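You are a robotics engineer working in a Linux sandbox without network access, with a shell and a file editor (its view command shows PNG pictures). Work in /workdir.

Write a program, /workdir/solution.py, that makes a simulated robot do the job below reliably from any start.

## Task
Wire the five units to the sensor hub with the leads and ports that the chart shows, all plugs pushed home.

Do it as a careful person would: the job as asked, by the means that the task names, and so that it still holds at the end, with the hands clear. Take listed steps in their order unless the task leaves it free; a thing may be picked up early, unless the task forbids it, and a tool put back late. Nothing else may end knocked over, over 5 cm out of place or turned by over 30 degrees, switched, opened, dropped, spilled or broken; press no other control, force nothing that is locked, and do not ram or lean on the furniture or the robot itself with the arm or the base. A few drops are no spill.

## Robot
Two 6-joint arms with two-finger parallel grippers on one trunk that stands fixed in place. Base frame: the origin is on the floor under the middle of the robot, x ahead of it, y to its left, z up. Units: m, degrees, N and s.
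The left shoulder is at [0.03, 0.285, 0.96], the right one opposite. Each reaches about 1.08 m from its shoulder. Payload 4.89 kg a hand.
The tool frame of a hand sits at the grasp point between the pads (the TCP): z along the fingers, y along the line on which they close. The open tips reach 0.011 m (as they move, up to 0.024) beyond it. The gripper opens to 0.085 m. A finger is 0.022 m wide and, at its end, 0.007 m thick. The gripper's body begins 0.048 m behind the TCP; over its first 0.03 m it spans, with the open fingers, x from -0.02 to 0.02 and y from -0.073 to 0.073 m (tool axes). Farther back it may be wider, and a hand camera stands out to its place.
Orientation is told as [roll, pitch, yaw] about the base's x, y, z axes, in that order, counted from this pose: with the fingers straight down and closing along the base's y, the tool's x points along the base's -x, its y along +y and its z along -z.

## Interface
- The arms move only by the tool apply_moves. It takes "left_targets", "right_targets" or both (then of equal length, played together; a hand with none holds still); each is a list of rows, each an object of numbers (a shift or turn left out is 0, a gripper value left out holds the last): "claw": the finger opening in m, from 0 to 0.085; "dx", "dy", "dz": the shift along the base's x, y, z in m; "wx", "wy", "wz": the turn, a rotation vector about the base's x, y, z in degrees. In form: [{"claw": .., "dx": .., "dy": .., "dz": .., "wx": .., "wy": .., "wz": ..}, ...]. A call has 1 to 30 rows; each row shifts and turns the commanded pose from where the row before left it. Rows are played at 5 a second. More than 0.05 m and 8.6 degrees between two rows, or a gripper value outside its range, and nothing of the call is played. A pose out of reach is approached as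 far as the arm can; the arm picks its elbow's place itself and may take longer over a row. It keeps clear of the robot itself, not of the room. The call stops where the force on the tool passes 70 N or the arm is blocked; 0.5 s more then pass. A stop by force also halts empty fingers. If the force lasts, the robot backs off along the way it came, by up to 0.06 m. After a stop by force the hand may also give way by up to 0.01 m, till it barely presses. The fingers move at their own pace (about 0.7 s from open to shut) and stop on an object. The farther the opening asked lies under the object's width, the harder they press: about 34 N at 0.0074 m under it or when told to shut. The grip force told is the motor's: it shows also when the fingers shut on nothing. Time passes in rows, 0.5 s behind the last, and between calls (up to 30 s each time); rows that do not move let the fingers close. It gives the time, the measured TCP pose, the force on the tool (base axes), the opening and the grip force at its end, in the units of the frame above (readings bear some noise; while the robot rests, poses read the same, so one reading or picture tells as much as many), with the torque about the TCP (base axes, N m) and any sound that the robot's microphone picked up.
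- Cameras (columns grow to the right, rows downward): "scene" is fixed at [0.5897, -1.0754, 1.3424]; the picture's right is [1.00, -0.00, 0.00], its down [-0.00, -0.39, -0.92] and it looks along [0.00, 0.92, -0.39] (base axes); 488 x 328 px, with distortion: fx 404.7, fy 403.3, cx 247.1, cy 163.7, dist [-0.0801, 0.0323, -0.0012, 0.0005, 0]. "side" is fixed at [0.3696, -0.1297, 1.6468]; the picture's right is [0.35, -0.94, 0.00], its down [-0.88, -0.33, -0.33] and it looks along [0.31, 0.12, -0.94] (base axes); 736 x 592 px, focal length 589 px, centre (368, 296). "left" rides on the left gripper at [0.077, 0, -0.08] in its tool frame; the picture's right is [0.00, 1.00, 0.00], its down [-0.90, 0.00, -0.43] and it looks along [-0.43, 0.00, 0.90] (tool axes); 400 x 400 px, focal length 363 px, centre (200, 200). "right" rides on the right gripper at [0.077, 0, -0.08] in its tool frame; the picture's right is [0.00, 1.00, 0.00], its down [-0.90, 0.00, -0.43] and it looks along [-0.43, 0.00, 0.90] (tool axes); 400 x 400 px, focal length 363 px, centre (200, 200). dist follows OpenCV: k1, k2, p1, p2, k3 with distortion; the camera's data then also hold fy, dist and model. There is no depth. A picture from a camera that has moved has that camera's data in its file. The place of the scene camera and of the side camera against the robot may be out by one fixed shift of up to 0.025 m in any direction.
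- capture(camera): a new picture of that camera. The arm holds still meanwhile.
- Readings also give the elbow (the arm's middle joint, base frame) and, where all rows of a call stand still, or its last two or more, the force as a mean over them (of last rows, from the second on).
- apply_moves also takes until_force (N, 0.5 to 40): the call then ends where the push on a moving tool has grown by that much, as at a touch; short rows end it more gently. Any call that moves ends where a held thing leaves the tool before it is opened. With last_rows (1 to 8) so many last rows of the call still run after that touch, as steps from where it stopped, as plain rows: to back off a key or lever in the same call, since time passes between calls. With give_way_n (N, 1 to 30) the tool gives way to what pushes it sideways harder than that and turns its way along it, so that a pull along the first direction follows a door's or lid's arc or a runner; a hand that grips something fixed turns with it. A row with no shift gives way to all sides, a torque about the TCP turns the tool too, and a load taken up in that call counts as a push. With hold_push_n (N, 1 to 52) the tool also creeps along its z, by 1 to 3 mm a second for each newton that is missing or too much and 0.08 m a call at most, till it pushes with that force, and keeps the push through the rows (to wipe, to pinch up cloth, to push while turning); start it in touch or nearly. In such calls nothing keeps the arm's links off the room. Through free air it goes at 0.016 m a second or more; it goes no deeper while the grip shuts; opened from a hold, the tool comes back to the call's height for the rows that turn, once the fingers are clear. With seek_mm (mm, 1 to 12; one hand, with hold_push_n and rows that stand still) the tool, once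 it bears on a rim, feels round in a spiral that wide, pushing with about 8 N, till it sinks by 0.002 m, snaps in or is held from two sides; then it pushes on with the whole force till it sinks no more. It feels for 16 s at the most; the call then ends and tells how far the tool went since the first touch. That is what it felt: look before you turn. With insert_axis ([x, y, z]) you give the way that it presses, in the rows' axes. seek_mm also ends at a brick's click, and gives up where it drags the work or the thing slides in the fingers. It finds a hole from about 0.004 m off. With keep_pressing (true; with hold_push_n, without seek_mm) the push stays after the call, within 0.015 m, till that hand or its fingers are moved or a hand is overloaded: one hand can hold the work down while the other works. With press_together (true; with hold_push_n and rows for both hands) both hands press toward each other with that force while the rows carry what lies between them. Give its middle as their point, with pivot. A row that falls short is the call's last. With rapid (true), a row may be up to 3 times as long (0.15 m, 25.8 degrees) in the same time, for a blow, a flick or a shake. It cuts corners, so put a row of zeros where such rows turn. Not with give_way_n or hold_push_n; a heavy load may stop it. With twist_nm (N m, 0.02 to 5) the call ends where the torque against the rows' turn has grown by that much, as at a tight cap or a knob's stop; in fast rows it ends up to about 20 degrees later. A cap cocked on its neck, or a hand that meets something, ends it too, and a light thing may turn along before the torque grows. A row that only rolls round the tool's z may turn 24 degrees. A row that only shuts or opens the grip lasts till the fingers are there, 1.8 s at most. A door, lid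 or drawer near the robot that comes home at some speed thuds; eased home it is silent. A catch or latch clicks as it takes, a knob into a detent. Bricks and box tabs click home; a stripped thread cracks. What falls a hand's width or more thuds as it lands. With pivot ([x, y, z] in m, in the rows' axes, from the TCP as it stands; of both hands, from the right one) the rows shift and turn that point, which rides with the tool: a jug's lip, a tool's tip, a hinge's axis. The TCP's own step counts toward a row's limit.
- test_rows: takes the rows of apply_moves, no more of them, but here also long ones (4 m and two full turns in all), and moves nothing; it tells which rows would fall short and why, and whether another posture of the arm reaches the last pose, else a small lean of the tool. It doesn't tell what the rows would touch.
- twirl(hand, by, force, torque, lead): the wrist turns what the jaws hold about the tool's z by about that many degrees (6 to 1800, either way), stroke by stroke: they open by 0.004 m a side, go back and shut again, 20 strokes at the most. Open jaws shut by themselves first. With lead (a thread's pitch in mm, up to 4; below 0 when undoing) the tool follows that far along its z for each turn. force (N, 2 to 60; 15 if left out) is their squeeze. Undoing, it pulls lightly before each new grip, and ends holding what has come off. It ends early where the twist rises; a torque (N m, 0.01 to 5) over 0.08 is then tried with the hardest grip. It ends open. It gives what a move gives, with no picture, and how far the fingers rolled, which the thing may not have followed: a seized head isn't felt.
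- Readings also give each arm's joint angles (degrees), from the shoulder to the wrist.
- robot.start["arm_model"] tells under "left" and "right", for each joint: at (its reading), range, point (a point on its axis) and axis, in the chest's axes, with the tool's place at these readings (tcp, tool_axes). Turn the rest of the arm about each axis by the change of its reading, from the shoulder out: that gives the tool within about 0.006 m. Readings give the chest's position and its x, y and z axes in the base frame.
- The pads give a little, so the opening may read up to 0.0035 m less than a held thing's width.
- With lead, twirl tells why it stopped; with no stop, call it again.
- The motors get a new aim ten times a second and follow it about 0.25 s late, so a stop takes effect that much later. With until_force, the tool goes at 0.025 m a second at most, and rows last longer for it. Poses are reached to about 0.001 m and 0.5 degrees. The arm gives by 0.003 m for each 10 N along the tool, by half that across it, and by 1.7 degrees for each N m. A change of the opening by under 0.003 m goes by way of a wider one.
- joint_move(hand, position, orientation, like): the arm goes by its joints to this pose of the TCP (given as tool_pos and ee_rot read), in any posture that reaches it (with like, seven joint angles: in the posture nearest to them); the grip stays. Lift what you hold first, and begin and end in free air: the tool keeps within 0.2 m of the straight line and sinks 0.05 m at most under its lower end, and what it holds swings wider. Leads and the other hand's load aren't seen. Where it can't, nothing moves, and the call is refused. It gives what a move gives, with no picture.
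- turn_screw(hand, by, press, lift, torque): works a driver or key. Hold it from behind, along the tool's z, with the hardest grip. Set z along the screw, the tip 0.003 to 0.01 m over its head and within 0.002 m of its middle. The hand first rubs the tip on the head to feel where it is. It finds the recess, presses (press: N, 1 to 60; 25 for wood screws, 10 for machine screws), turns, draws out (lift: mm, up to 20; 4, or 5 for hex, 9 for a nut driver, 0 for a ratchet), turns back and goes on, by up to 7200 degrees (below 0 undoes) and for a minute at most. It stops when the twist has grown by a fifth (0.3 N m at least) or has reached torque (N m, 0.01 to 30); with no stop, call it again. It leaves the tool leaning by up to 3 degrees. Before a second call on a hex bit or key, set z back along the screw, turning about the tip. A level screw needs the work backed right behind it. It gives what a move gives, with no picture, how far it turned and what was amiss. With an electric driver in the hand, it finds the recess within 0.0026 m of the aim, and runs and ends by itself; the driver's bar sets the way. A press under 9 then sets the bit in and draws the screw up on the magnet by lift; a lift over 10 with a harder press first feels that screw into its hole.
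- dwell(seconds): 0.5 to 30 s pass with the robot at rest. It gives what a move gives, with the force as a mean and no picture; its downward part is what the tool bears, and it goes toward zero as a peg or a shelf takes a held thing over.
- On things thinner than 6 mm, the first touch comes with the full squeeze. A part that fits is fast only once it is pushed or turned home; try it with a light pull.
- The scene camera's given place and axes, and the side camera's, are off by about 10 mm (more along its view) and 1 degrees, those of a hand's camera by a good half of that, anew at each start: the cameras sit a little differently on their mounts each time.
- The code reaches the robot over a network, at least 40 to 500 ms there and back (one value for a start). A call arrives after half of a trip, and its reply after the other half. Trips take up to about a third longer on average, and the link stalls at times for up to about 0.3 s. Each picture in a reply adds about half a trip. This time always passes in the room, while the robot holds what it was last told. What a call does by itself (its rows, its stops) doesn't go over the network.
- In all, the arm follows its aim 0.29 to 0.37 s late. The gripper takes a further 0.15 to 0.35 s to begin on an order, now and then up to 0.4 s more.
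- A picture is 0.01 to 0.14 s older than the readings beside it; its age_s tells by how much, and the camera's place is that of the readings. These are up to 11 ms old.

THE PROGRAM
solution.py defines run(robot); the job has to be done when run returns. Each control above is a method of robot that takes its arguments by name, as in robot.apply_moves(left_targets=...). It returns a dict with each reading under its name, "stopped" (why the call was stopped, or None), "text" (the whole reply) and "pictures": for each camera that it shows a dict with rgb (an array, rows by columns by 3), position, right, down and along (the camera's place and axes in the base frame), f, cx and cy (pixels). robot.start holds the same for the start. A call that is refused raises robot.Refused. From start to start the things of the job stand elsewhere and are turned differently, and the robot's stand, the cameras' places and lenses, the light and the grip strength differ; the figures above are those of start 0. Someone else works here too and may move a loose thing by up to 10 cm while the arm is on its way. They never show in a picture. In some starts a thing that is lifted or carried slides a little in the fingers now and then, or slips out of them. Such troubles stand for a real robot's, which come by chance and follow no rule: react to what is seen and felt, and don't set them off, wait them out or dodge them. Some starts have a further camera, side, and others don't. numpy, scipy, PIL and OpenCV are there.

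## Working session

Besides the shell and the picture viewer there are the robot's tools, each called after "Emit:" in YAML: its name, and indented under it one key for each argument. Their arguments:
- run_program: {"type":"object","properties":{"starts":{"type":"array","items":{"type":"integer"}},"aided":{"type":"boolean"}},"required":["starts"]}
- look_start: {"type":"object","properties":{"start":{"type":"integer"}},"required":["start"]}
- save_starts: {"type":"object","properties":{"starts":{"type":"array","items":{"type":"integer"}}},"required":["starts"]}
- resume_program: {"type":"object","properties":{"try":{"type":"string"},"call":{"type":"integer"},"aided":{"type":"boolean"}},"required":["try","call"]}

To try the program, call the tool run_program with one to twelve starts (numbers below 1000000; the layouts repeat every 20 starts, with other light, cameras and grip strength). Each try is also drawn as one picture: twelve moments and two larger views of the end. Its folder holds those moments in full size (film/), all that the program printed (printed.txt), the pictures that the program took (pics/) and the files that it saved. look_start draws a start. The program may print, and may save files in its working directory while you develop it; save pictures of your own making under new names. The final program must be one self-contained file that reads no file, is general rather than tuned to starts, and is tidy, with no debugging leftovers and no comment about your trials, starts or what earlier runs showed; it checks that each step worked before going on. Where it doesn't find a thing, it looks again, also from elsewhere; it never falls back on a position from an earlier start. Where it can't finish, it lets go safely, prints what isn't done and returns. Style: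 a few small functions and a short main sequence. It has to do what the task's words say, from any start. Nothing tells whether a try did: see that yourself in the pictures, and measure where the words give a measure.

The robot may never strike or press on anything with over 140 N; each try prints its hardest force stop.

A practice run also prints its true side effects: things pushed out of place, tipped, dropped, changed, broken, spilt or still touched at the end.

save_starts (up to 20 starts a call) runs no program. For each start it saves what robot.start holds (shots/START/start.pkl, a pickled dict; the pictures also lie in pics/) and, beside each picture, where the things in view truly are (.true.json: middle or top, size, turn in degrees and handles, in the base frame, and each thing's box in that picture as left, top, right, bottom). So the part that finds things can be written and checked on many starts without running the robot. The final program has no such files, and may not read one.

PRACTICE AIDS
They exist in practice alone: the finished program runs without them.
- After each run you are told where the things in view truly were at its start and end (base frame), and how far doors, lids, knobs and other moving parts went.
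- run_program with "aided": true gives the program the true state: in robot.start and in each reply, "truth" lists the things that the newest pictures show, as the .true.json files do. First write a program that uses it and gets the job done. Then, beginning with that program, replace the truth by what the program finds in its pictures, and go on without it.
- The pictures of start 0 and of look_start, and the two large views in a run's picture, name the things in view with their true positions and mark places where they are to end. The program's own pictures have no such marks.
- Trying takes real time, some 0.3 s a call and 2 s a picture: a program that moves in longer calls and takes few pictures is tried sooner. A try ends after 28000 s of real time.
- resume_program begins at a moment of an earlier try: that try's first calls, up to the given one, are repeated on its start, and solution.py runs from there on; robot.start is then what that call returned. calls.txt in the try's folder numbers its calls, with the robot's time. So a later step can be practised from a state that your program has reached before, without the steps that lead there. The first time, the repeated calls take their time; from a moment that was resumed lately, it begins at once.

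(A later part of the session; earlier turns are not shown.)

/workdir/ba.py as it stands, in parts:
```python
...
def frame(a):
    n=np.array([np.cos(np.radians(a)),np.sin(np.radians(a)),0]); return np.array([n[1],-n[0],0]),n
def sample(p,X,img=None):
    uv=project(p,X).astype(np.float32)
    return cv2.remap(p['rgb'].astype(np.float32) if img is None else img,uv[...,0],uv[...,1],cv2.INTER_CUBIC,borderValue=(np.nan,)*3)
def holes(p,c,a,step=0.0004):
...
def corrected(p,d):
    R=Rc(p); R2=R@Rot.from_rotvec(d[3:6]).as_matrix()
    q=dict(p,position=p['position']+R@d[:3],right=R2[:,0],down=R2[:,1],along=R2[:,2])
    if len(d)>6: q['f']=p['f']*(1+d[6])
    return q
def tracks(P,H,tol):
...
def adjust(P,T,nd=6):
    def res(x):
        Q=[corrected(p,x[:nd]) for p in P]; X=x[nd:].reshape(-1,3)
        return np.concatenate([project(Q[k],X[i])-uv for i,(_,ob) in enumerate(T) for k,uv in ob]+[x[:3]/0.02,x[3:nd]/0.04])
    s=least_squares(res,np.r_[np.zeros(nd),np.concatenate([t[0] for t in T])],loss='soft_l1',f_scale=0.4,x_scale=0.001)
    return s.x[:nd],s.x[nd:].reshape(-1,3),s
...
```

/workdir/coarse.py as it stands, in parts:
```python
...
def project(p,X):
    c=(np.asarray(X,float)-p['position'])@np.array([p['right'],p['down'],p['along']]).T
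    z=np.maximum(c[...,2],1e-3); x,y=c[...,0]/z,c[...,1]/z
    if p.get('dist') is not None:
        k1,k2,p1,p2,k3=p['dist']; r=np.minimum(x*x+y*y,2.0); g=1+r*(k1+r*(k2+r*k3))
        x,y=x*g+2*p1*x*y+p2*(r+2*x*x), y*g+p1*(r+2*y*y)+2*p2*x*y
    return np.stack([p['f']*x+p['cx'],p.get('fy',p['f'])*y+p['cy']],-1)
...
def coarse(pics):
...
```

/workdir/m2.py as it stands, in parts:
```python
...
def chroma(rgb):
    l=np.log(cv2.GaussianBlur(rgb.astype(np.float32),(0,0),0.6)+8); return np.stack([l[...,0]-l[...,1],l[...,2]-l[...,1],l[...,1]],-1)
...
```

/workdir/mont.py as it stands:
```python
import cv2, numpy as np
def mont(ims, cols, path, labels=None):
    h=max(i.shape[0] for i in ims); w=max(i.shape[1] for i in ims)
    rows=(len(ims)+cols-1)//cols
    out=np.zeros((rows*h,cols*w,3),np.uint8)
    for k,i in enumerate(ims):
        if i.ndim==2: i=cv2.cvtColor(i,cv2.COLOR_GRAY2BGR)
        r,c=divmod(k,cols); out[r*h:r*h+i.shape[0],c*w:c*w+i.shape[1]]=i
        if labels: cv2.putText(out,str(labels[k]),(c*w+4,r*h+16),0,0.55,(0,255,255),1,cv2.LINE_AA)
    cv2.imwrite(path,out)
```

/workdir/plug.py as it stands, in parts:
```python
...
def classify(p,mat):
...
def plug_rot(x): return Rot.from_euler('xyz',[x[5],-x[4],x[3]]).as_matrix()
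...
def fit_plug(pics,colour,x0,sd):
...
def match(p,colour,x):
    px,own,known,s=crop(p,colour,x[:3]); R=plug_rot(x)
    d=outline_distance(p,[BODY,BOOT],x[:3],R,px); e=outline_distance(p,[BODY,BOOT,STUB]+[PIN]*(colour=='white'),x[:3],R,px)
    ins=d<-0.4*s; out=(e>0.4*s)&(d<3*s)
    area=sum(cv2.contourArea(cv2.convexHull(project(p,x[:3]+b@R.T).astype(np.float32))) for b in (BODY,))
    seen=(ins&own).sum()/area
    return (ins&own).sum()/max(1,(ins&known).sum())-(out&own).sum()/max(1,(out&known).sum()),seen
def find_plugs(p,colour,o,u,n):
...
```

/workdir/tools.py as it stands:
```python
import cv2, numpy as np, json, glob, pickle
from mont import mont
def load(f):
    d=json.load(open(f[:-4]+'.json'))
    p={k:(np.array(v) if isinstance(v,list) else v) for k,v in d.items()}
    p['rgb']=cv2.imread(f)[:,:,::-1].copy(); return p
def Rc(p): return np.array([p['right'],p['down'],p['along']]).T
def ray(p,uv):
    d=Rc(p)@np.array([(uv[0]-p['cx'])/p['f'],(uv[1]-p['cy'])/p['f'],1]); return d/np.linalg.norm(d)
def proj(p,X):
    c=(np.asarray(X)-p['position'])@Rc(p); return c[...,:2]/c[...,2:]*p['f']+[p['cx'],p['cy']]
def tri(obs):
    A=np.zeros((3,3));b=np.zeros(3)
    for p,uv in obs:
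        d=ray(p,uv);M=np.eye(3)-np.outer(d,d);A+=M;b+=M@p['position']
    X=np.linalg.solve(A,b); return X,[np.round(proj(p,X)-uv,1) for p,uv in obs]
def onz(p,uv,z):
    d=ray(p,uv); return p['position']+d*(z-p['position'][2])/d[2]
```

```bash
cd /workdir; cat > base1.py <<'E'
import itertools
import cv2
import numpy as np
from scipy import ndimage as ndi
from scipy.optimize import least_squares
from scipy.spatial.transform import Rotation as Rot
from scipy.special import expit
np.set_printoptions(precision=4,suppress=True,linewidth=170)
Z=np.array([0,0,1.])
R0=np.diag([-1.,1,-1])
CAMP=np.array([0.077,0,-0.08]); ALONG=np.array([-0.4306,0,0.9025])
E
python3 - <<'E'
import re,ast
def funcs(f,names):
    s=open(f).read(); t=ast.parse(s); out=[]
    for n in t.body:
        nm=getattr(n,'name',None) or (n.targets[0].id if isinstance(n,ast.Assign) and hasattr(n.targets[0],'id') else None)
        if nm in names: out.append(ast.get_source_segment(s,n))
    return '\n'.join(out)+'\n'
src=open('base1.py').read()
src+=funcs('tools.py',['Rc','ray'])+funcs('coarse.py',['project','hue_masks','coarse'])+funcs('ba.py',['frame','sample','holes','corrected','tracks','adjust'])+funcs('m2.py',['chroma'])
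src+=funcs('plug.py',['COLOURS','classify','ring','_d','BODY','BOOT','PIN','STUB','outline_distance','plug_rot','crop','fit_plug','match','find_plugs'])
src+='''
def pose(r,h):
    return np.array(r[h+'_tool_pos']), Rot.from_euler('xyz',r[h+'_ee_rot'],degrees=True).as_matrix()@R0
def ori(yaw,tilt,roll=0):
    return Rot.from_euler('yxz',[-tilt,roll,yaw],degrees=True).as_matrix()@R0
class B:
    def __init__(s,robot):
        s.r=robot; s.last=robot.start; s.d=np.zeros(6); s.mat=None; s.n=0
    def pose(s): return pose(s.last,'right')
    def rows(s,rows,h='right',**k):
        s.last=s.r.apply_moves(**{h+'_targets':rows},**k); s.n+=1
        snd=[l for l in s.last['text'].split('\\n') if 'sound' in l.lower() or 'click' in l.lower() or 'thud' in l.lower()]
        if s.last['stopped'] or snd: print('   call',s.n,'stopped',s.last['stopped'],snd)
        return s.last
    def go(s,p,R,claw=None,settle=1,h='right',step=0.04,**k):
        p0,Rr=pose(s.last,h)
        w=Rot.from_matrix(R@Rr.T).as_rotvec(degrees=True); d=np.array(p)-p0
        n=int(max(1,np.ceil(np.linalg.norm(d)/step),np.ceil(np.linalg.norm(w)/7)))
        f=np.array([1.]*(n-1)+[0.6,0.3,0.1] if n>1 else [0.7,0.3])/n
        rows=[dict(zip(['dx','dy','dz','wx','wy','wz'],map(float,np.r_[d,w]*x))) for x in f]
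        if claw is not None: rows[0]['claw']=claw
        s.rows(rows+[{}]*settle,h,**k)
        p1,R1=pose(s.last,h)
        s.err=np.r_[(p1-p)*1000,Rot.from_matrix(R1@R.T).as_rotvec(degrees=True)]
        return s.last
    def snap(s):
        p=corrected(s.r.capture(camera='right')['pictures']['right'],s.d); s.n+=1
        if s.mat is not None: p['lab']=classify(p,s.mat)
        return p
    def look(s,X,R,D,claw=None):
        s.go(X-R@(CAMP+D*ALONG),R,claw)
        p=s.snap(); t,Rt=s.pose()
        s.drift=Rt.T@(p['position']-t)-CAMP
        return p
def survey(b):
    robot=b.r
    b.go([0.3,0.62,1.15],ori(0,0),h='left',settle=0)
    sc,c,a=coarse(list(robot.start['pictures'].values()))
    u,n=frame(a)
    p=b.look(c+0.035*u,ori(a,10),0.62)
    sc,c,a=coarse([p]); u,n=frame(a); c=c-0.025*n
    P=[]
    for du,dy,t,r in [(-0.18,-25,35,0),(-0.18,0,20,0),(-0.16,25,35,0),(-0.04,25,25,-25),(-0.03,0,42,0),(-0.02,-28,25,25),(0.1,-25,35,0),(0.11,0,12,0),(0.13,28,32,0),(0.24,25,30,0),(0.25,0,38,0),(0.24,-25,28,0)]:
        P.append(b.look(c+du*u,ori(a+dy,t,r),0.25))
        print('survey err',b.err.round(1),(b.drift*1000).round(2))
    H=[holes(p,c,a) for p in P]
    T=tracks(P,H,0.008)
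    T=[t for t in T if abs((t[0]-c)@n)<0.04 and abs(t[0][2]-0.775)<0.014 and len(t[1])>2]
    d,X,s=adjust(P,T)
    X=X[np.abs(X[:,2]-np.median(X[:,2]))<0.002]
    X=X[np.argsort(X@u)]
    u=X[-1]-X[0]; u[2]=0; u/=np.linalg.norm(u); n=np.cross(Z,u); o=X[2:7].mean(0)-0.04*Z
    print('cal',d[:3]*1000,np.degrees(d[3:]),np.std(s.fun),len(X),'o',o,'u',((X-o)@u*1000).round(1),((X-o)@n*1000).round(1),X[:,2])
    b.d=d
    g=o+np.arange(-0.2,0.25,0.005)[:,None,None]*u+np.arange(-0.09,-0.03,0.005)[None,:,None]*n
    b.mat=np.nanmedian(np.concatenate([sample(corrected(p,d),g,chroma(p['rgb'])).reshape(-1,3) for p in P]),0)
    print('mat',b.mat,'d',list(d))
    return X,o,u,n
'''
open('base1.py','w').write(src)
E
cat > exp1.py <<'E'
import pickle
def run(robot):
    b=B(robot); X,o,u,n=survey(b); a=np.degrees(np.arctan2(n[1],n[0]))
    loc=lambda v:(np.array([u,n,Z])@v)
    jobs=[('green',0,3),('red',1,5),('yellow',2,7),('blue',4,8),('white',6,9)]
    TILT=15; log=[]
    for colour,i,j in jobs:
        done=[]
        for port in (i,j):
            cands=[]
            mid=((X[i]+X[j])/2-o)@u
            for du in (0,0.12,-0.12):
                p=b.look(o+(mid+du)*u-0.16*n,ori(a,-10),0.42,0.085)
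                for x,q,q2 in find_plugs(p,colour,o,u,n):
                    if q[0]>0.8 and q[1]>0.6 and not any(np.linalg.norm(project(p,X[k]-0.013*n)-project(p,x[:3]))<15 for k in done): cands.append(x)
                if len(cands)>=2-len(done): break
            if not cands: print(colour,'not found'); continue
            x=min(cands,key=lambda x:x[:3]@u)
            for D in (0.2,):
                p=b.look(x[:3],ori(np.degrees(x[3]),0),D,0.03)
                x=fit_plug([p],colour,x,[.01,.01,0,.5,0,0])
            print(colour,port,'at',loc(x[:3]-o),round(np.degrees(x[3])-a),np.round(match(p,colour,x),2))
            R=ori(np.degrees(x[3]),TILT); Rp=plug_rot(x)
            tip=x[:3]-0.002*Rp[:,0]+Z*(0.0015+0.011*np.sin(np.radians(TILT))-0.007)
            g=tip-0.0235*R[:,2]
            b.go(g+0.025*Z,R); p1=b.snap()
            b.go(g,R,step=0.008,until_force=8)
            print('  down',b.err.round(1),b.last['right_contact_force'])
            t0,Rt0=b.pose()
            b.rows([{'claw':0.0},{}]); 
            print('  shut',b.last['right_opening'],b.last['right_gripper_force'],b.last['right_contact_force'],(b.pose()[0]-t0)*1000)
            t0,Rt0=b.pose(); p2=b.snap()
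            hold=Rt0.T@(x[:3]-t0); hold[1]=0
            ax=Rt0.T@Rp[:,0]; tilt=np.degrees(np.arctan2(ax[2],-ax[0]))
            b.go(t0+0.04*Z,R,step=0.015); p3=b.snap(); t3=b.pose()
            R=ori(a,-tilt); home=X[port]-0.013*n-R@hold
            b.go(home-0.045*n+0.005*Z,R,step=0.02); p4=b.snap(); t4=b.pose()
            print('  carried',b.last['right_contact_force'],b.last['right_opening'])
            for _ in range(2):
                b.go(home-0.015*n,R,step=0.01); print('  pre',loc(b.err[:3]).round(1),b.err[3:].round(1))
            p5=b.snap(); t5=b.pose()
            f0=np.array(b.last['right_contact_force'])
            row=lambda d:dict(zip(['dx','dy','dz'],map(float,d)))
            for k in range(12):
                b.rows([row(n*(0.004 if k==0 else 0.0015)),{},{}])
                f=loc(np.array(b.last['right_contact_force'])-f0)
                print('   in',(loc(b.pose()[0]-home)*1000).round(1),f.round(1))
                if f[1]<-16: break
            if colour=='green' and port==i: print(b.last['text'])
            p6=b.snap(); t6=b.pose()
            for k in range(5):
                b.rows([row(-n*0.001),{},{}])
                f=loc(np.array(b.last['right_contact_force'])-f0)
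                print('   out',(loc(b.pose()[0]-home)*1000).round(1),f.round(1))
                if f[1]>-3 and colour!='green' or f[1]>2.5: break
            b.rows([{'claw':0.024},{}])
            b.go(b.pose()[0]+0.05*Z-0.015*n,R,step=0.015); p7=b.snap()
            log.append(dict(colour=colour,port=port,x=x,hold=hold,tilt=tilt,pics=[p1,p2,p3,p4,p5,p6,p7],tools=[None,(t0,Rt0),t3,t4,t5,t6,None]))
            done.append(port)
    b.look(o+0.04*u-0.1*n,ori(a,0),0.6,0.085)
    pickle.dump(dict(log=log,X=X,o=o,u=u,n=n,d=b.d,mat=b.mat),open('log.pkl','wb'))
E
cat base1.py exp1.py > solution.py; python3 -c "import solution"
```

```text
(no output)
```

Emit:
run_program:
  starts: [11]

```text
start 11: the program ran to its end; ended at 562 s after 350 calls; force stops 0; side effects: none; picture: runs/004_start11/film.png
truly, at the start (base frame, m): green lead middle [0.46, 0.087, 0.743]; green plug middle [0.542, 0.157, 0.747], turned -64.0 degrees; green plug middle [0.565, 0.108, 0.747], turned -64.0 degrees; red lead middle [0.586, 0.028, 0.743]; red plug middle [0.672, 0.092, 0.747], turned -68.0 degrees; red plug middle [0.692, 0.042, 0.747], turned -68.0 degrees; white lead middle [0.811, -0.234, 0.743]; white plug middle [0.856, -0.137, 0.747], turned -40.0 degrees; white plug middle [0.898, -0.171, 0.747], turned -40.0 degrees; blue lead middle [0.744, -0.124, 0.743]; blue plug middle [0.799, -0.035, 0.747], turned -44.0 degrees; blue plug middle [0.839, -0.071, 0.747], turned -49.0 degrees; yellow lead middle [0.669, -0.081, 0.743]; yellow plug middle [0.723, 0.012, 0.747], turned -45.0 degrees; yellow plug middle [0.761, -0.027, 0.747], turned -45.0 degrees
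truly, at the end (base frame, m): green lead middle [0.634, 0.044, 0.749]; green plug middle [0.705, 0.107, 0.747], turned 150.0 degrees; green plug middle [0.689, 0.122, 0.75], turned 119.0 degrees; red lead middle [0.634, 0.074, 0.745]; red plug middle [0.733, 0.092, 0.75], turned -117.0 degrees; red plug middle [0.739, 0.049, 0.747], turned -88.0 degrees; white lead middle [0.826, -0.197, 0.743]; white plug middle [0.909, -0.116, 0.747], turned -56.0 degrees; white plug middle [0.914, -0.163, 0.747], turned -45.0 degrees; blue lead middle [0.746, -0.126, 0.743]; blue plug middle [0.796, -0.031, 0.747], turned -42.0 degrees; blue plug middle [0.84, -0.072, 0.747], turned -49.0 degrees; yellow lead middle [0.751, -0.127, 0.747]; yellow plug middle [0.807, -0.043, 0.748], turned -38.0 degrees; yellow plug middle [0.772, -0.031, 0.748], turned -8.0 degrees
s on the row's line, as far along as the tool got []
  down [ 0.6  0.1 11.9 -0.1 -0.  -0.1] [-0.3, -1.1, 2.0]
  shut 0.0 26.9 [0.6, -1.0, 1.0] [-1.1  0.1  0.5]
  carried [-0.5, 1.6, -0.7] 0.0
  pre [-22.  -35.1   4.7] [ 3.8 -3.4  1. ]
  pre [-22.  -35.1   4.7] [ 3.8 -3.4  1. ]
   in [-22.  -47.7   3.9] [ 1.2  1.2 -0.7]
   in [-22.  -47.8   3.9] [ 1.9 -0.4 -1.5]
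   in [-22.  -47.8   3.9] [-0.1  0.2 -0.7]
   in [-22.1 -46.8   2.9] [ 1.1 -0.5 -0.4]
   in [-22.1 -46.8   2.9] [ 1.1  0.4 -0.6]
   in [-22.4 -45.6   2.9] [ 1.7  0.7 -1.4]
   in [-23.2 -43.9   2.9] [ 0.4 -0.  -1.5]
   in [-23.2 -44.    2.9] [ 1.2 -0.1 -1.4]
   in [-24.  -43.4   2.9] [ 0.6  0.7 -1.5]
   in [-24.2 -42.5   3. ] [ 1.1 -0.  -0.9]
   in [-24.1 -42.5   3.1] [ 1.3 -0.2 -1.2]
   in [-24.1 -42.5   3.1] [ 1.   1.  -1.3]
   out [-24.2 -43.3   2.6] [ 1.6  0.7 -1.2]
white 6 at [ 0.2096 -0.0962  0.007 ] 366 [0.99 1.06]
  down [ 0.4 -0.4 -0.6  0.   0.   0.1] [0.5, -0.4, 0.9]
  shut 0.0141 35.9 [-0.1, 0.6, -0.2] [0.  0.  0.2]
  carried [0.2, 0.1, -0.3] 0.0141
  pre [ 0.2 -7.9  1.6] [ 0.  -0.1  0. ]
  pre [-0.4 -7.  -0.1] [ 0.1 -0.2  0. ]
   in [ -0.5 -19.8   0.1] [ 0.9 -0.4  0.4]
   in [ -0.5 -19.8   0.1] [ 0.3  0.4 -0.3]
   in [ -1.2 -19.    0. ] [ 0.1  1.1 -0.3]
   in [ -1.2 -17.8  -0.5] [ 0.4 -0.3 -0.1]
   in [ -1.2 -17.8  -0.1] [ 0.1  0.6 -0.2]
   in [ -1.2 -17.6  -0.1] [0.1 0.1 0.2]
   in [ -1.9 -17.5  -0.3] [ 0.4  0.1 -0.3]
   in [ -1.6 -15.9  -0.5] [-0.8  0.5 -0.3]
   in [ -1.6 -15.9  -0.4] [-0.1 -0.2  0.9]
   in [ -2.5 -15.1  -0.4] [-1.5  0.1  0.7]
   in [ -2.4 -14.4  -0.5] [-0.3 -0.4  0. ]
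   in [ -2.4 -14.4  -0.5] [-0.4 -0.6 -1.1]
   out [ -2.4 -16.5  -0.8] [-0.2 -0.2  1. ]
white 9 at [ 0.078  -0.0235  0.007 ] 365 [0.99 1.07]
  down [ 0.4 -0.2 -1.4  0.2 -0.1 -0.1] [-0.4, -0.1, 0.0]
  shut 0.0141 35.7 [0.3, 0.2, 0.1] [0.  0.  0.1]
  carried [0.6, -0.7, -0.6] 0.0141
  pre [-65.2 -23.7   5.3] [ 6.4 -6.2  1.6]
  pre [-64.6 -24.4   5.3] [ 6.4 -6.2  1.6]
   in [-64.7 -37.1   4.8] [ 1.2 -0.8 -0.1]
   in [-64.7 -37.1   4.7] [-0.4  1.1  1.8]
   in [-64.9 -36.    4.5] [0.1 0.1 0. ]
   in [-65.7 -35.2   4.5] [-0.5  0.9  0.8]
   in [-65.7 -35.2   4.4] [-0.4  0.   0. ]
   in [-65.7 -34.    4.4] [-0.6 -0.7  1.6]
   in [-65.7 -34.1   4.4] [0.5 0.4 0.5]
   in [-65.7 -34.2   4.4] [-0.1  0.1  0.3]
   in [-66.9 -32.5   4.3] [ 0.1  0.4 -0.4]
   in [-66.8 -32.5   4.2] [-0.1  0.1  0.7]
   in [-66.8 -31.1   4.3] [ 0.3 -0.   0.1]
   in [-66.8 -31.1   4.3] [-0.1 -0.2  0.1]
   out [-67.4 -32.9   4.7] [0.8 0.5 0.9]
```

```bash
cd /workdir; cut -c1-260 runs/004_start11/printed.txt | head -75
```

```text
survey err [-0.3 -0.7 -0.2 -0.2 -0.   0.1] [-0.55  0.03  0.35]
survey err [ 0.5  0.1 -0.5  0.1  0.1 -0.1] [-0.67 -0.36  0.07]
survey err [-0.6 -0.   1.2 -0.1 -0.1 -0. ] [-0.5   0.1   0.19]
survey err [ 0.7  0.2 -0.3 -0.2  0.2 -0. ] [-0.2  -0.32  0.34]
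survey err [-0.5 -0.  -0.1  0.   0.   0. ] [-0.65 -0.04  0.49]
survey err [ 0.   0.3  0.2 -0.2 -0.3 -0. ] [-0.68  0.02  0.3 ]
survey err [-0.3  0.2 -0.5 -0.   0.1  0.1] [-0.72 -0.03  0.33]
survey err [-0.2 -0.4  0.1  0.   0.1 -0.3] [-0.6  -0.16  0.13]
survey err [ 0.5 -0.1 -0.3  0.  -0.2  0.1] [-0.82 -0.48  0.34]
survey err [ 0.2  0.3  0.   0.1  0.  -0. ] [-0.29 -0.46  0.62]
survey err [ 0.  -0.2  0.3  0.   0.   0. ] [-0.72 -0.26  0.23]
survey err [-0.4  0.   0.4  0.  -0.1  0.2] [-0.91 -0.25  0.15]
cal [ 3.4216  0.7815 -4.1874] [ 0.1227 -0.2811  0.0861] 0.12833798191355936 10 o [0.777  0.0798 0.7404] u [-220.1 -145.1  -72.1  -36.    -0.    36.    72.   145.   220.   295.1] [-0.  -0.1  0.1  0.1 -0.  -0.1  0.   0.1  0.2 -0. ] [0.7803 0.7804 0.7804 0.7804 0
mat [-0.094  -0.1374  5.253 ] d [np.float64(0.0034215894186226145), np.float64(0.000781476147603939), np.float64(-0.0041873978937749644), np.float64(0.0021412117270915216), np.float64(-0.0049058139397769925), np.float64(0.0015020586829449718)]
green 0 at [-0.2201 -0.1111  0.007 ] -19 [0.99 1.08]
  down [ 0.1 -0.4 -0.3  0.2  0.1  0.2] [0.6, 0.6, 0.8]
  shut 0.0142 36.1 [-0.8, 0.1, 0.2] [0. 0. 0.]
  carried [-0.3, 0.2, 0.0] 0.0142
  pre [ 0.3 -0.2  0.1] [ 0.1 -0.2  0. ]
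  pre [ 0.4 -0.2  0. ] [0.1 0.3 0. ]
   in [  0.4 -11.6   0.2] [ 0.2 -0.4 -0.3]
   in [ 0.4 -9.   0. ] [-0.4 -0.2 -0.5]
   in [ 0.5 -7.5 -0.1] [ 0.8 -0.4  0.9]
   in [ 0.2 -6.5 -0.3] [-0.  -1.1 -0.6]
   in [ 0.2 -6.3 -0.1] [-0.1 -5.6 -0.1]
   in [ 0.2 -6.   0. ] [-0.4 -8.2  0.9]
   in [ 0.2 -5.8  0. ] [  0.9 -12.1   1.7]
   in [ 0.4 -5.6  0. ] [  1.  -15.3   1.7]
   in [ 0.4 -5.5  0. ] [ -0.6 -17.4   3.1]
t: 90.2
left_tool_pos: [0.2992, 0.6198, 1.1497]
left_ee_rot: [0.0, 0.0, 0.0]
left_contact_force: [0.9, 0.1, 0.1]
left_mean force: [-0.15, -0.15, -0.17]
left_moment: [0.03, 0.02, -0.02]
left_opening: 0.085
left_gripper_force: 0.1
left_joint angles: [-65.3, -28.9, 0.0, 110.2, 81.3, 90.0, -65.3]
left_elbow: [-0.0203, 0.2297, 1.3331]
right_tool_pos: [0.6105, 0.224, 0.8016]
right_ee_rot: [0.3, 16.4, 45.1]
right_contact_force: [-12.7, -11.8, 2.9]
right_mean force: [-13.54, -12.23, 2.45]
right_moment: [-0.35, 0.42, 0.01]
right_opening: 0.0142
right_gripper_force: 35.8
right_joint angles: [40.6, 80.3, 0.0, 5.3, 69.2, 90.9, -4.3]
right_elbow: [0.3734, -0.1408, 1.0336]
right joints allow a turn about the tool's z of: [180.0, -170.0]
chest position: [-0.0004, -0.0003, 0.9599]
chest axes: [[1.0, 0.0, 0.0003], [0.0, 1.0, 0.0003], [-0.0003, -0.0003, 1.0]]
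   out [ 0.4 -5.6 -0.1] [  0.4 -16.1   3.3]
   out [ 0.4 -5.6 -0.2] [  1.1 -15.3   2.5]
   out [ 0.4 -5.8 -0.4] [  1.2 -12.7   1.7]
   out [ 0.4 -5.8 -0.4] [  0.5 -13.5   1.7]
   out [ 0.6 -5.7 -0.5] [ 0.5 -8.4  1.9]
green 3 at [-0.2163 -0.0365  0.007 ] -39 [1.   1.07]
  down [-0.5  0.5 -0.7  0.1  0.2  0. ] [-0.5, -0.3, 0.6]
  shut 0.0139 35.5 [-0.9, 0.2, 0.4] [0. 0. 0.]
  carried [0.4, 0.2, 0.0] 0.0139
  pre [ 0.  -1.1  0.7] [ 0.2 -0.4 -0.1]
  pre [-0.3  0.7 -0.5] [ 0.1  0.1 -0.1]
   in [ -0.4 -11.3  -0.2] [ 1.1  1.2 -0.5]
   in [-0.6 -8.9 -0.2] [-0.3  0.8 -0.9]
   in [-0.4 -7.3  0.1] [ 0.5 -0.2 -0.5]
   in [-0.4 -6.7  0.2] [ 0.9 -2.1 -0.2]
   in [-0.4 -6.6  0. ] [ -0.2 -12.4   2.1]
   in [-0.4 -6.6  0. ] [  0.8 -22.3   3.6]
   out [-0.4 -6.6  0. ] [ -0.  -14.4   3. ]
   out [-0.5 -6.7 -0.1] [ 0.7 -3.5  1.8]
   out [-0.5 -6.7 -0.1] [ 0.2 -4.   2. ]
   out [-0.5 -7.  -0.2] [-0.5 -0.9  0.3]
   out [-0.5 -7.  -0.3] [ 0.8  0.5 -0.1]
red 1 at [-0.0819 -0.0639  0.007 ] -22 [1.   1.08]
  down [ 0.5  0.2  0.   0.  -0.1  0.1] [-1.1, -0.6, -0.7]
```

```bash
cd /workdir; grep -E "stopped|at \[|shut|not found" runs/004_start11/printed.txt | cut -c1-330 | head -40; python3 -c "
from tools import *
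L=pickle.load(open('runs/004_start11/log.pkl','rb'))['log']
mont([p['rgb'][:,:,::-1] for l in (L[0],L[-2]) for p in [l['pics'][i] for i in (0,1,2,3)]],4,'v/b.png')
"
```

```text
mat [-0.094  -0.1374  5.253 ] d [np.float64(0.0034215894186226145), np.float64(0.000781476147603939), np.float64(-0.0041873978937749644), np.float64(0.0021412117270915216), np.float64(-0.0049058139397769925), np.float64(0.0015020586829449718)]
green 0 at [-0.2201 -0.1111  0.007 ] -19 [0.99 1.08]
  shut 0.0142 36.1 [-0.8, 0.1, 0.2] [0. 0. 0.]
green 3 at [-0.2163 -0.0365  0.007 ] -39 [1.   1.07]
  shut 0.0139 35.5 [-0.9, 0.2, 0.4] [0. 0. 0.]
red 1 at [-0.0819 -0.0639  0.007 ] -22 [1.   1.08]
  shut 0.0141 36.0 [-0.1, 0.1, 0.6] [0. 0. 0.]
red 5 at [-0.1412 -0.0218  0.007 ] -12 [0.99 1.06]
  shut 0.0142 35.8 [-0.4, 0.0, -0.4] [0. 0. 0.]
yellow 2 at [ 0.0111 -0.0845  0.007 ] 0 [0.94 0.99]
   call 163 stopped stopped in row 5 (right hand): the force on the tool changed by as much as was asked; the commanded pose now lies on the row's line, as far along as the tool got []
  shut 0.0141 35.4 [0.1, 0.7, 3.7] [-0.2  0.5  1.6]
yellow 7 at [ 0.0088 -0.084   0.007 ] 364 [0.99 1.06]
  shut 0.0141 35.8 [-1.2, -0.3, 0.1] [ 0.   0.  -0.1]
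blue 4 at [ 0.0938 -0.0641  0.007 ] 4 [0.99 1.06]
   call 223 stopped stopped in row 5 (right hand): the force on the tool changed by as much as was asked; the commanded pose now lies on the row's line, as far along as the tool got []
  shut 0.0 25.9 [0.1, -0.1, 0.8] [ 0.  -0.1  0.3]
   call 226 stopped stopped in row 3 (right hand): the held thing left the tool; the commanded pose is now the measured one []
blue 8 at [ 0.0917 -0.064   0.007 ] 365 [1.   1.07]
   call 256 stopped stopped in row 5 (right hand): the force on the tool changed by as much as was asked; the commanded pose now lies on the row's line, as far along as the tool got []
  shut 0.0 26.9 [0.6, -1.0, 1.0] [-1.1  0.1  0.5]
white 6 at [ 0.2096 -0.0962  0.007 ] 366 [0.99 1.06]
  shut 0.0141 35.9 [-0.1, 0.6, -0.2] [0.  0.  0.2]
white 9 at [ 0.078  -0.0235  0.007 ] 365 [0.99 1.07]
  shut 0.0141 35.7 [0.3, 0.2, 0.1] [0.  0.  0.1]
```

View /workdir/v/b.png

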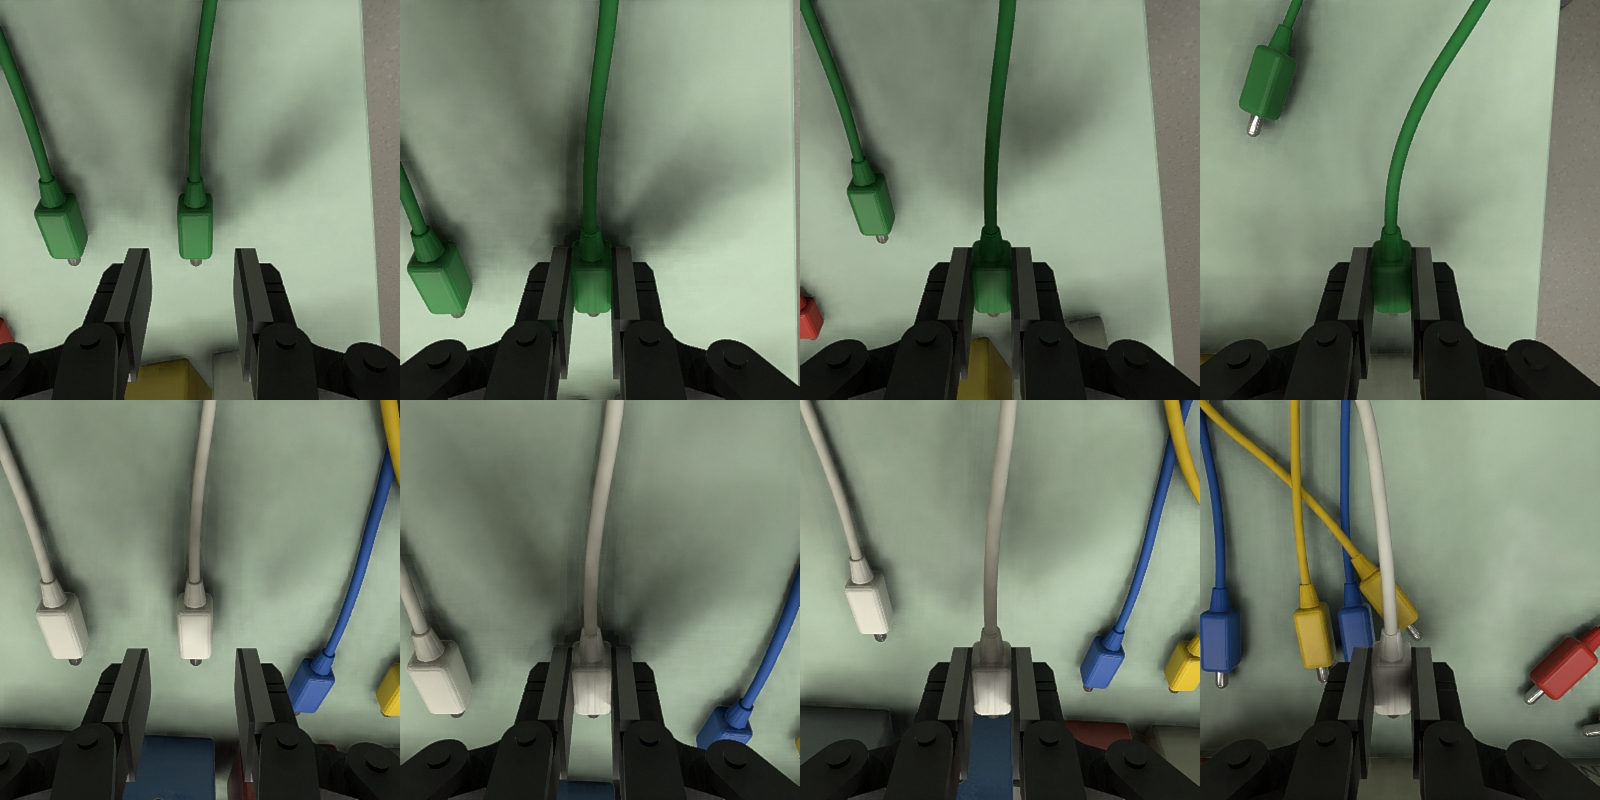

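```bash
cd /workdir; python3 - <<'E'
s=open('exp1.py').read()
s=s.replace("R=ori(a,-tilt)","R=ori(a,tilt)")
s=s.replace("import pickle\n","import pickle,builtins\n_f=open('log.txt','w')\ndef print(*a): builtins.print(*a,file=_f,flush=True)\n")
i=s.index("            for _ in range(2):\n                b.go(home-0.015"); j=s.index("            b.rows([{'claw':0.024},{}])")
s=s[:i]+'''            N=len(log)
            off={4:0.001*u,5:0.001*Z,6:0.002*u,7:-0.002*Z,8:0.003*Z}.get(N,0*u)
            b.go(home-0.015*n+off,R,step=0.01); print('  pre',loc(b.err[:3]).round(1),b.err[3:].round(1),'off',loc(off))
            p5=b.snap(); t5=b.pose()
            f0=np.array(b.last['right_contact_force'])*0
            row=lambda d:dict(zip(['dx','dy','dz'],map(float,d)))
            def show(t):
                f=loc(np.array(b.last.get('right_mean force',b.last['right_contact_force'])))
                print('  ',t,b.last['t'],(loc(b.pose()[0]-home)*1000).round(1),f.round(1),b.last['right_ee_rot'],[k for k in b.last if not k.startswith(('left','right','chest')) and k not in('t','text','pictures','stopped')]); return f
            if N<1:
                for k in range(16):
                    b.rows([row(n*(0.004 if k==0 else 0.002)),{},{}])
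                    if show('in')[1]<-22: break
            else:
                b.rows([row(n*0.004)]*6,until_force=18); f=show('push')
                if N==1: print(b.last['text'])
                if (b.pose()[0]-home)@n<-0.003:
                    b.rows([{}]*5,hold_push_n=20,seek_mm=4,insert_axis=list(map(float,n))); f=show('seek'); print(b.last['text'][:300],b.last['text'][-300:])
            p6=b.snap(); t6=b.pose()
            f=show('rest')
            b.rows([row(n*f[1]*0.00015),{},{}]); f=show('ease')
            if N<2:
              for k in range(7):
                b.rows([row(-n*0.0007),{},{}])
                if show('out')[1]>(4 if N==1 else 30): break
              b.rows([row(n*0.003)]*5,until_force=20); f=show('push')
              b.rows([row(n*f[1]*0.00015),{},{}]); f=show('ease')
'''+s[j:]
open('exp1.py','w').write(s)
E
cat base1.py exp1.py > solution.py; python3 -c "import ast;ast.parse(open('solution.py').read())"
```

```text
(no output)
```

Emit:
run_program:
  starts: [11,16,3,9]

```text
start 11: the program ran to its end; ended at 435 s after 264 calls; force stops 0; side effects: none; picture: runs/005_start11/film.png
truly, at the start (base frame, m): green lead middle [0.46, 0.087, 0.743]; green plug middle [0.542, 0.157, 0.747], turned -64.0 degrees; green plug middle [0.565, 0.108, 0.747], turned -64.0 degrees; red lead middle [0.586, 0.028, 0.743]; red plug middle [0.672, 0.092, 0.747], turned -68.0 degrees; red plug middle [0.692, 0.042, 0.747], turned -68.0 degrees; white lead middle [0.811, -0.234, 0.743]; white plug middle [0.856, -0.137, 0.747], turned -40.0 degrees; white plug middle [0.898, -0.171, 0.747], turned -40.0 degrees; blue lead middle [0.744, -0.124, 0.743]; blue plug middle [0.799, -0.035, 0.747], turned -44.0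 degrees; blue plug middle [0.839, -0.071, 0.747], turned -49.0 degrees; yellow lead middle [0.669, -0.081, 0.743]; yellow plug middle [0.723, 0.012, 0.747], turned -45.0 degrees; yellow plug middle [0.761, -0.027, 0.747], turned -45.0 degrees
truly, at the end (base frame, m): green lead middle [0.626, -0.038, 0.744]; green plug middle [0.542, 0.021, 0.747], turned -56.0 degrees; green plug middle [0.604, -0.016, 0.748], turned -166.0 degrees; red lead middle [0.662, 0.041, 0.76]; red plug middle [0.664, 0.172, 0.78], turned -44.0 degrees; red plug middle [0.791, 0.045, 0.779], turned -47.0 degrees; white lead middle [0.834, -0.121, 0.768]; white plug middle [0.817, 0.019, 0.78], turned -45.0 degrees; white plug middle [0.975, -0.139, 0.78], turned -45.0 degrees; blue lead middle [0.786, -0.068, 0.758]; blue plug middle [0.767, 0.07, 0.78], turned -44.0 degrees; blue plug middle [0.922, -0.086, 0.78], turned -45.0 degrees; yellow lead middle [0.779, -0.045, 0.761]; yellow plug middle [0.704, 0.011, 0.747], turned 24.0 degrees; yellow plug middle [0.848, -0.023, 0.747], turned 112.0 degrees

start 16: the program ran to its end; ended at 435 s after 262 calls; force stops 0; side effects: none; picture: runs/005_start16/film.png
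truly, at the start (base frame, m): green lead middle [0.368, 0.006, 0.743]; green plug middle [0.417, 0.101, 0.747], turned -42.0 degrees; green plug middle [0.457, 0.065, 0.747], turned -42.0 degrees; red lead middle [0.485, -0.005, 0.743]; red plug middle [0.526, 0.095, 0.747], turned -37.0 degrees; red plug middle [0.569, 0.063, 0.747], turned -37.0 degrees; white lead middle [0.724, -0.258, 0.743]; white plug middle [0.796, -0.178, 0.747], turned -56.0 degrees; white plug middle [0.826, -0.223, 0.747], turned -56.0 degrees; blue lead middle [0.643, -0.169, 0.743]; blue plug middle [0.71, -0.085, 0.747], turned -53.0 degrees; blue plug middle [0.742, -0.128, 0.747], turned -53.0 degrees; yellow lead middle [0.534, -0.138, 0.743]; yellow plug middle [0.569, -0.037, 0.747], turned -34.0 degrees; yellow plug middle [0.614, -0.068, 0.747], turned -34.0 degrees; wiring chart middle [0.84, 0.148, 0.873], turned -46.0 degrees
truly, at the end (base frame, m): green lead middle [0.519, 0.049, 0.764]; green plug middle [0.505, 0.19, 0.78], turned -45.0 degrees; green plug middle [0.635, 0.06, 0.78], turned -45.0 degrees; red lead middle [0.548, 0.02, 0.762]; red plug middle [0.558, 0.137, 0.78], turned -45.0 degrees; red plug middle [0.686, 0.009, 0.78], turned -45.0 degrees; white lead middle [0.73, -0.157, 0.763]; white plug middle [0.712, -0.017, 0.78], turned -44.0 degrees; white plug middle [0.869, -0.174, 0.78], turned -45.0 degrees; blue lead middle [0.676, -0.102, 0.762]; blue plug middle [0.66, 0.034, 0.779], turned -45.0 degrees; blue plug middle [0.816, -0.121, 0.779], turned -45.0 degrees; yellow lead middle [0.623, -0.052, 0.765]; yellow plug middle [0.61, 0.085, 0.78], turned -45.0 degrees; yellow plug middle [0.762, -0.068, 0.779], turned -46.0 degrees

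start 3: the program ran to its end; ended at 421 s after 263 calls; force stops 1, the hardest at 233 N; side effects: none; picture: runs/005_start3/film.png
truly, at the start (base frame, m): green lead middle [0.389, 0.008, 0.743]; green plug middle [0.445, 0.099, 0.747], turned -46.0 degrees; green plug middle [0.482, 0.06, 0.747], turned -46.0 degrees; red lead middle [0.511, -0.002, 0.744]; red plug middle [0.575, 0.085, 0.747], turned -49.0 degrees; red plug middle [0.61, 0.04, 0.747], turned -55.0 degrees; white lead middle [0.787, -0.244, 0.743]; white plug middle [0.814, -0.14, 0.747], turned -29.0 degrees; white plug middle [0.861, -0.166, 0.747], turned -29.0 degrees; blue lead middle [0.711, -0.16, 0.743]; blue plug middle [0.748, -0.06, 0.747], turned -35.0 degrees; blue plug middle [0.792, -0.09, 0.747], turned -35.0 degrees; yellow lead middle [0.573, -0.029, 0.743]; yellow plug middle [0.667, 0.021, 0.747], turned -77.0 degrees; yellow plug middle [0.68, -0.031, 0.747], turned -77.0 degrees; wiring chart middle [0.863, 0.184, 0.873], turned -44.0 degrees
truly, at the end (base frame, m): green lead middle [0.586, -0.067, 0.744]; green plug middle [0.487, 0.007, 0.747], turned -71.0 degrees; green plug middle [0.613, -0.072, 0.749], turned 153.0 degrees; red lead middle [0.595, 0.064, 0.772]; red plug middle [0.594, 0.172, 0.78], turned -43.0 degrees; red plug middle [0.72, 0.043, 0.78], turned -46.0 degrees; white lead middle [0.765, -0.121, 0.764]; white plug middle [0.747, 0.019, 0.78], turned -45.0 degrees; white plug middle [0.904, -0.139, 0.78], turned -45.0 degrees; blue lead middle [0.774, -0.154, 0.748]; blue plug middle [0.847, -0.089, 0.777], turned -47.0 degrees; blue plug middle [0.829, -0.071, 0.747], turned -22.0 degrees; yellow lead middle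 [0.658, -0.015, 0.759]; yellow plug middle [0.645, 0.121, 0.78], turned -45.0 degrees; yellow plug middle [0.796, -0.034, 0.778], turned -46.0 degrees

start 9: the program ran to its end; ended at 409 s after 262 calls; force stops 0; side effects: none; picture: runs/005_start9/film.png
truly, at the start (base frame, m): green lead middle [0.466, 0.031, 0.743]; green plug middle [0.476, 0.138, 0.747], turned -20.0 degrees; green plug middle [0.527, 0.119, 0.747], turned -20.0 degrees; red lead middle [0.565, -0.012, 0.743]; red plug middle [0.604, 0.088, 0.747], turned -36.0 degrees; red plug middle [0.648, 0.057, 0.747], turned -36.0 degrees; white lead middle [0.763, -0.172, 0.744]; white plug middle [0.855, -0.113, 0.747], turned -71.0 degrees; white plug middle [0.86, -0.15, 0.747], turned -58.0 degrees; blue lead middle [0.736, -0.107, 0.744]; blue plug middle [0.773, -0.001, 0.747], turned -33.0 degrees; blue plug middle [0.819, -0.044, 0.747], turned -36.0 degrees; yellow lead middle [0.621, -0.081, 0.743]; yellow plug middle [0.691, 0.001, 0.747], turned -55.0 degrees; yellow plug middle [0.721, -0.043, 0.747], turned -53.0 degrees; wiring chart middle [0.9, 0.221, 0.873], turned -45.0 degrees
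truly, at the end (base frame, m): green lead middle [0.588, 0.149, 0.757]; green plug middle [0.576, 0.261, 0.78], turned -45.0 degrees; green plug middle [0.707, 0.117, 0.747], turned -61.0 degrees; red lead middle [0.644, 0.068, 0.755]; red plug middle [0.756, 0.081, 0.78], turned -49.0 degrees; red plug middle [0.716, 0.027, 0.747], turned -96.0 degrees; white lead middle [0.796, -0.081, 0.767]; white plug middle [0.782, 0.054, 0.78], turned -45.0 degrees; white plug middle [0.94, -0.103, 0.78], turned -45.0 degrees; blue lead middle [0.719, -0.008, 0.758]; blue plug middle [0.731, 0.105, 0.78], turned -45.0 degrees; blue plug middle [0.821, 0.009, 0.751], turned -88.0 degrees; yellow lead middle [0.664, 0.033, 0.758]; yellow plug middle [0.681, 0.156, 0.78], turned -45.0 degrees; yellow plug middle [0.8, 0.024, 0.747], turned -75.0 degrees
```

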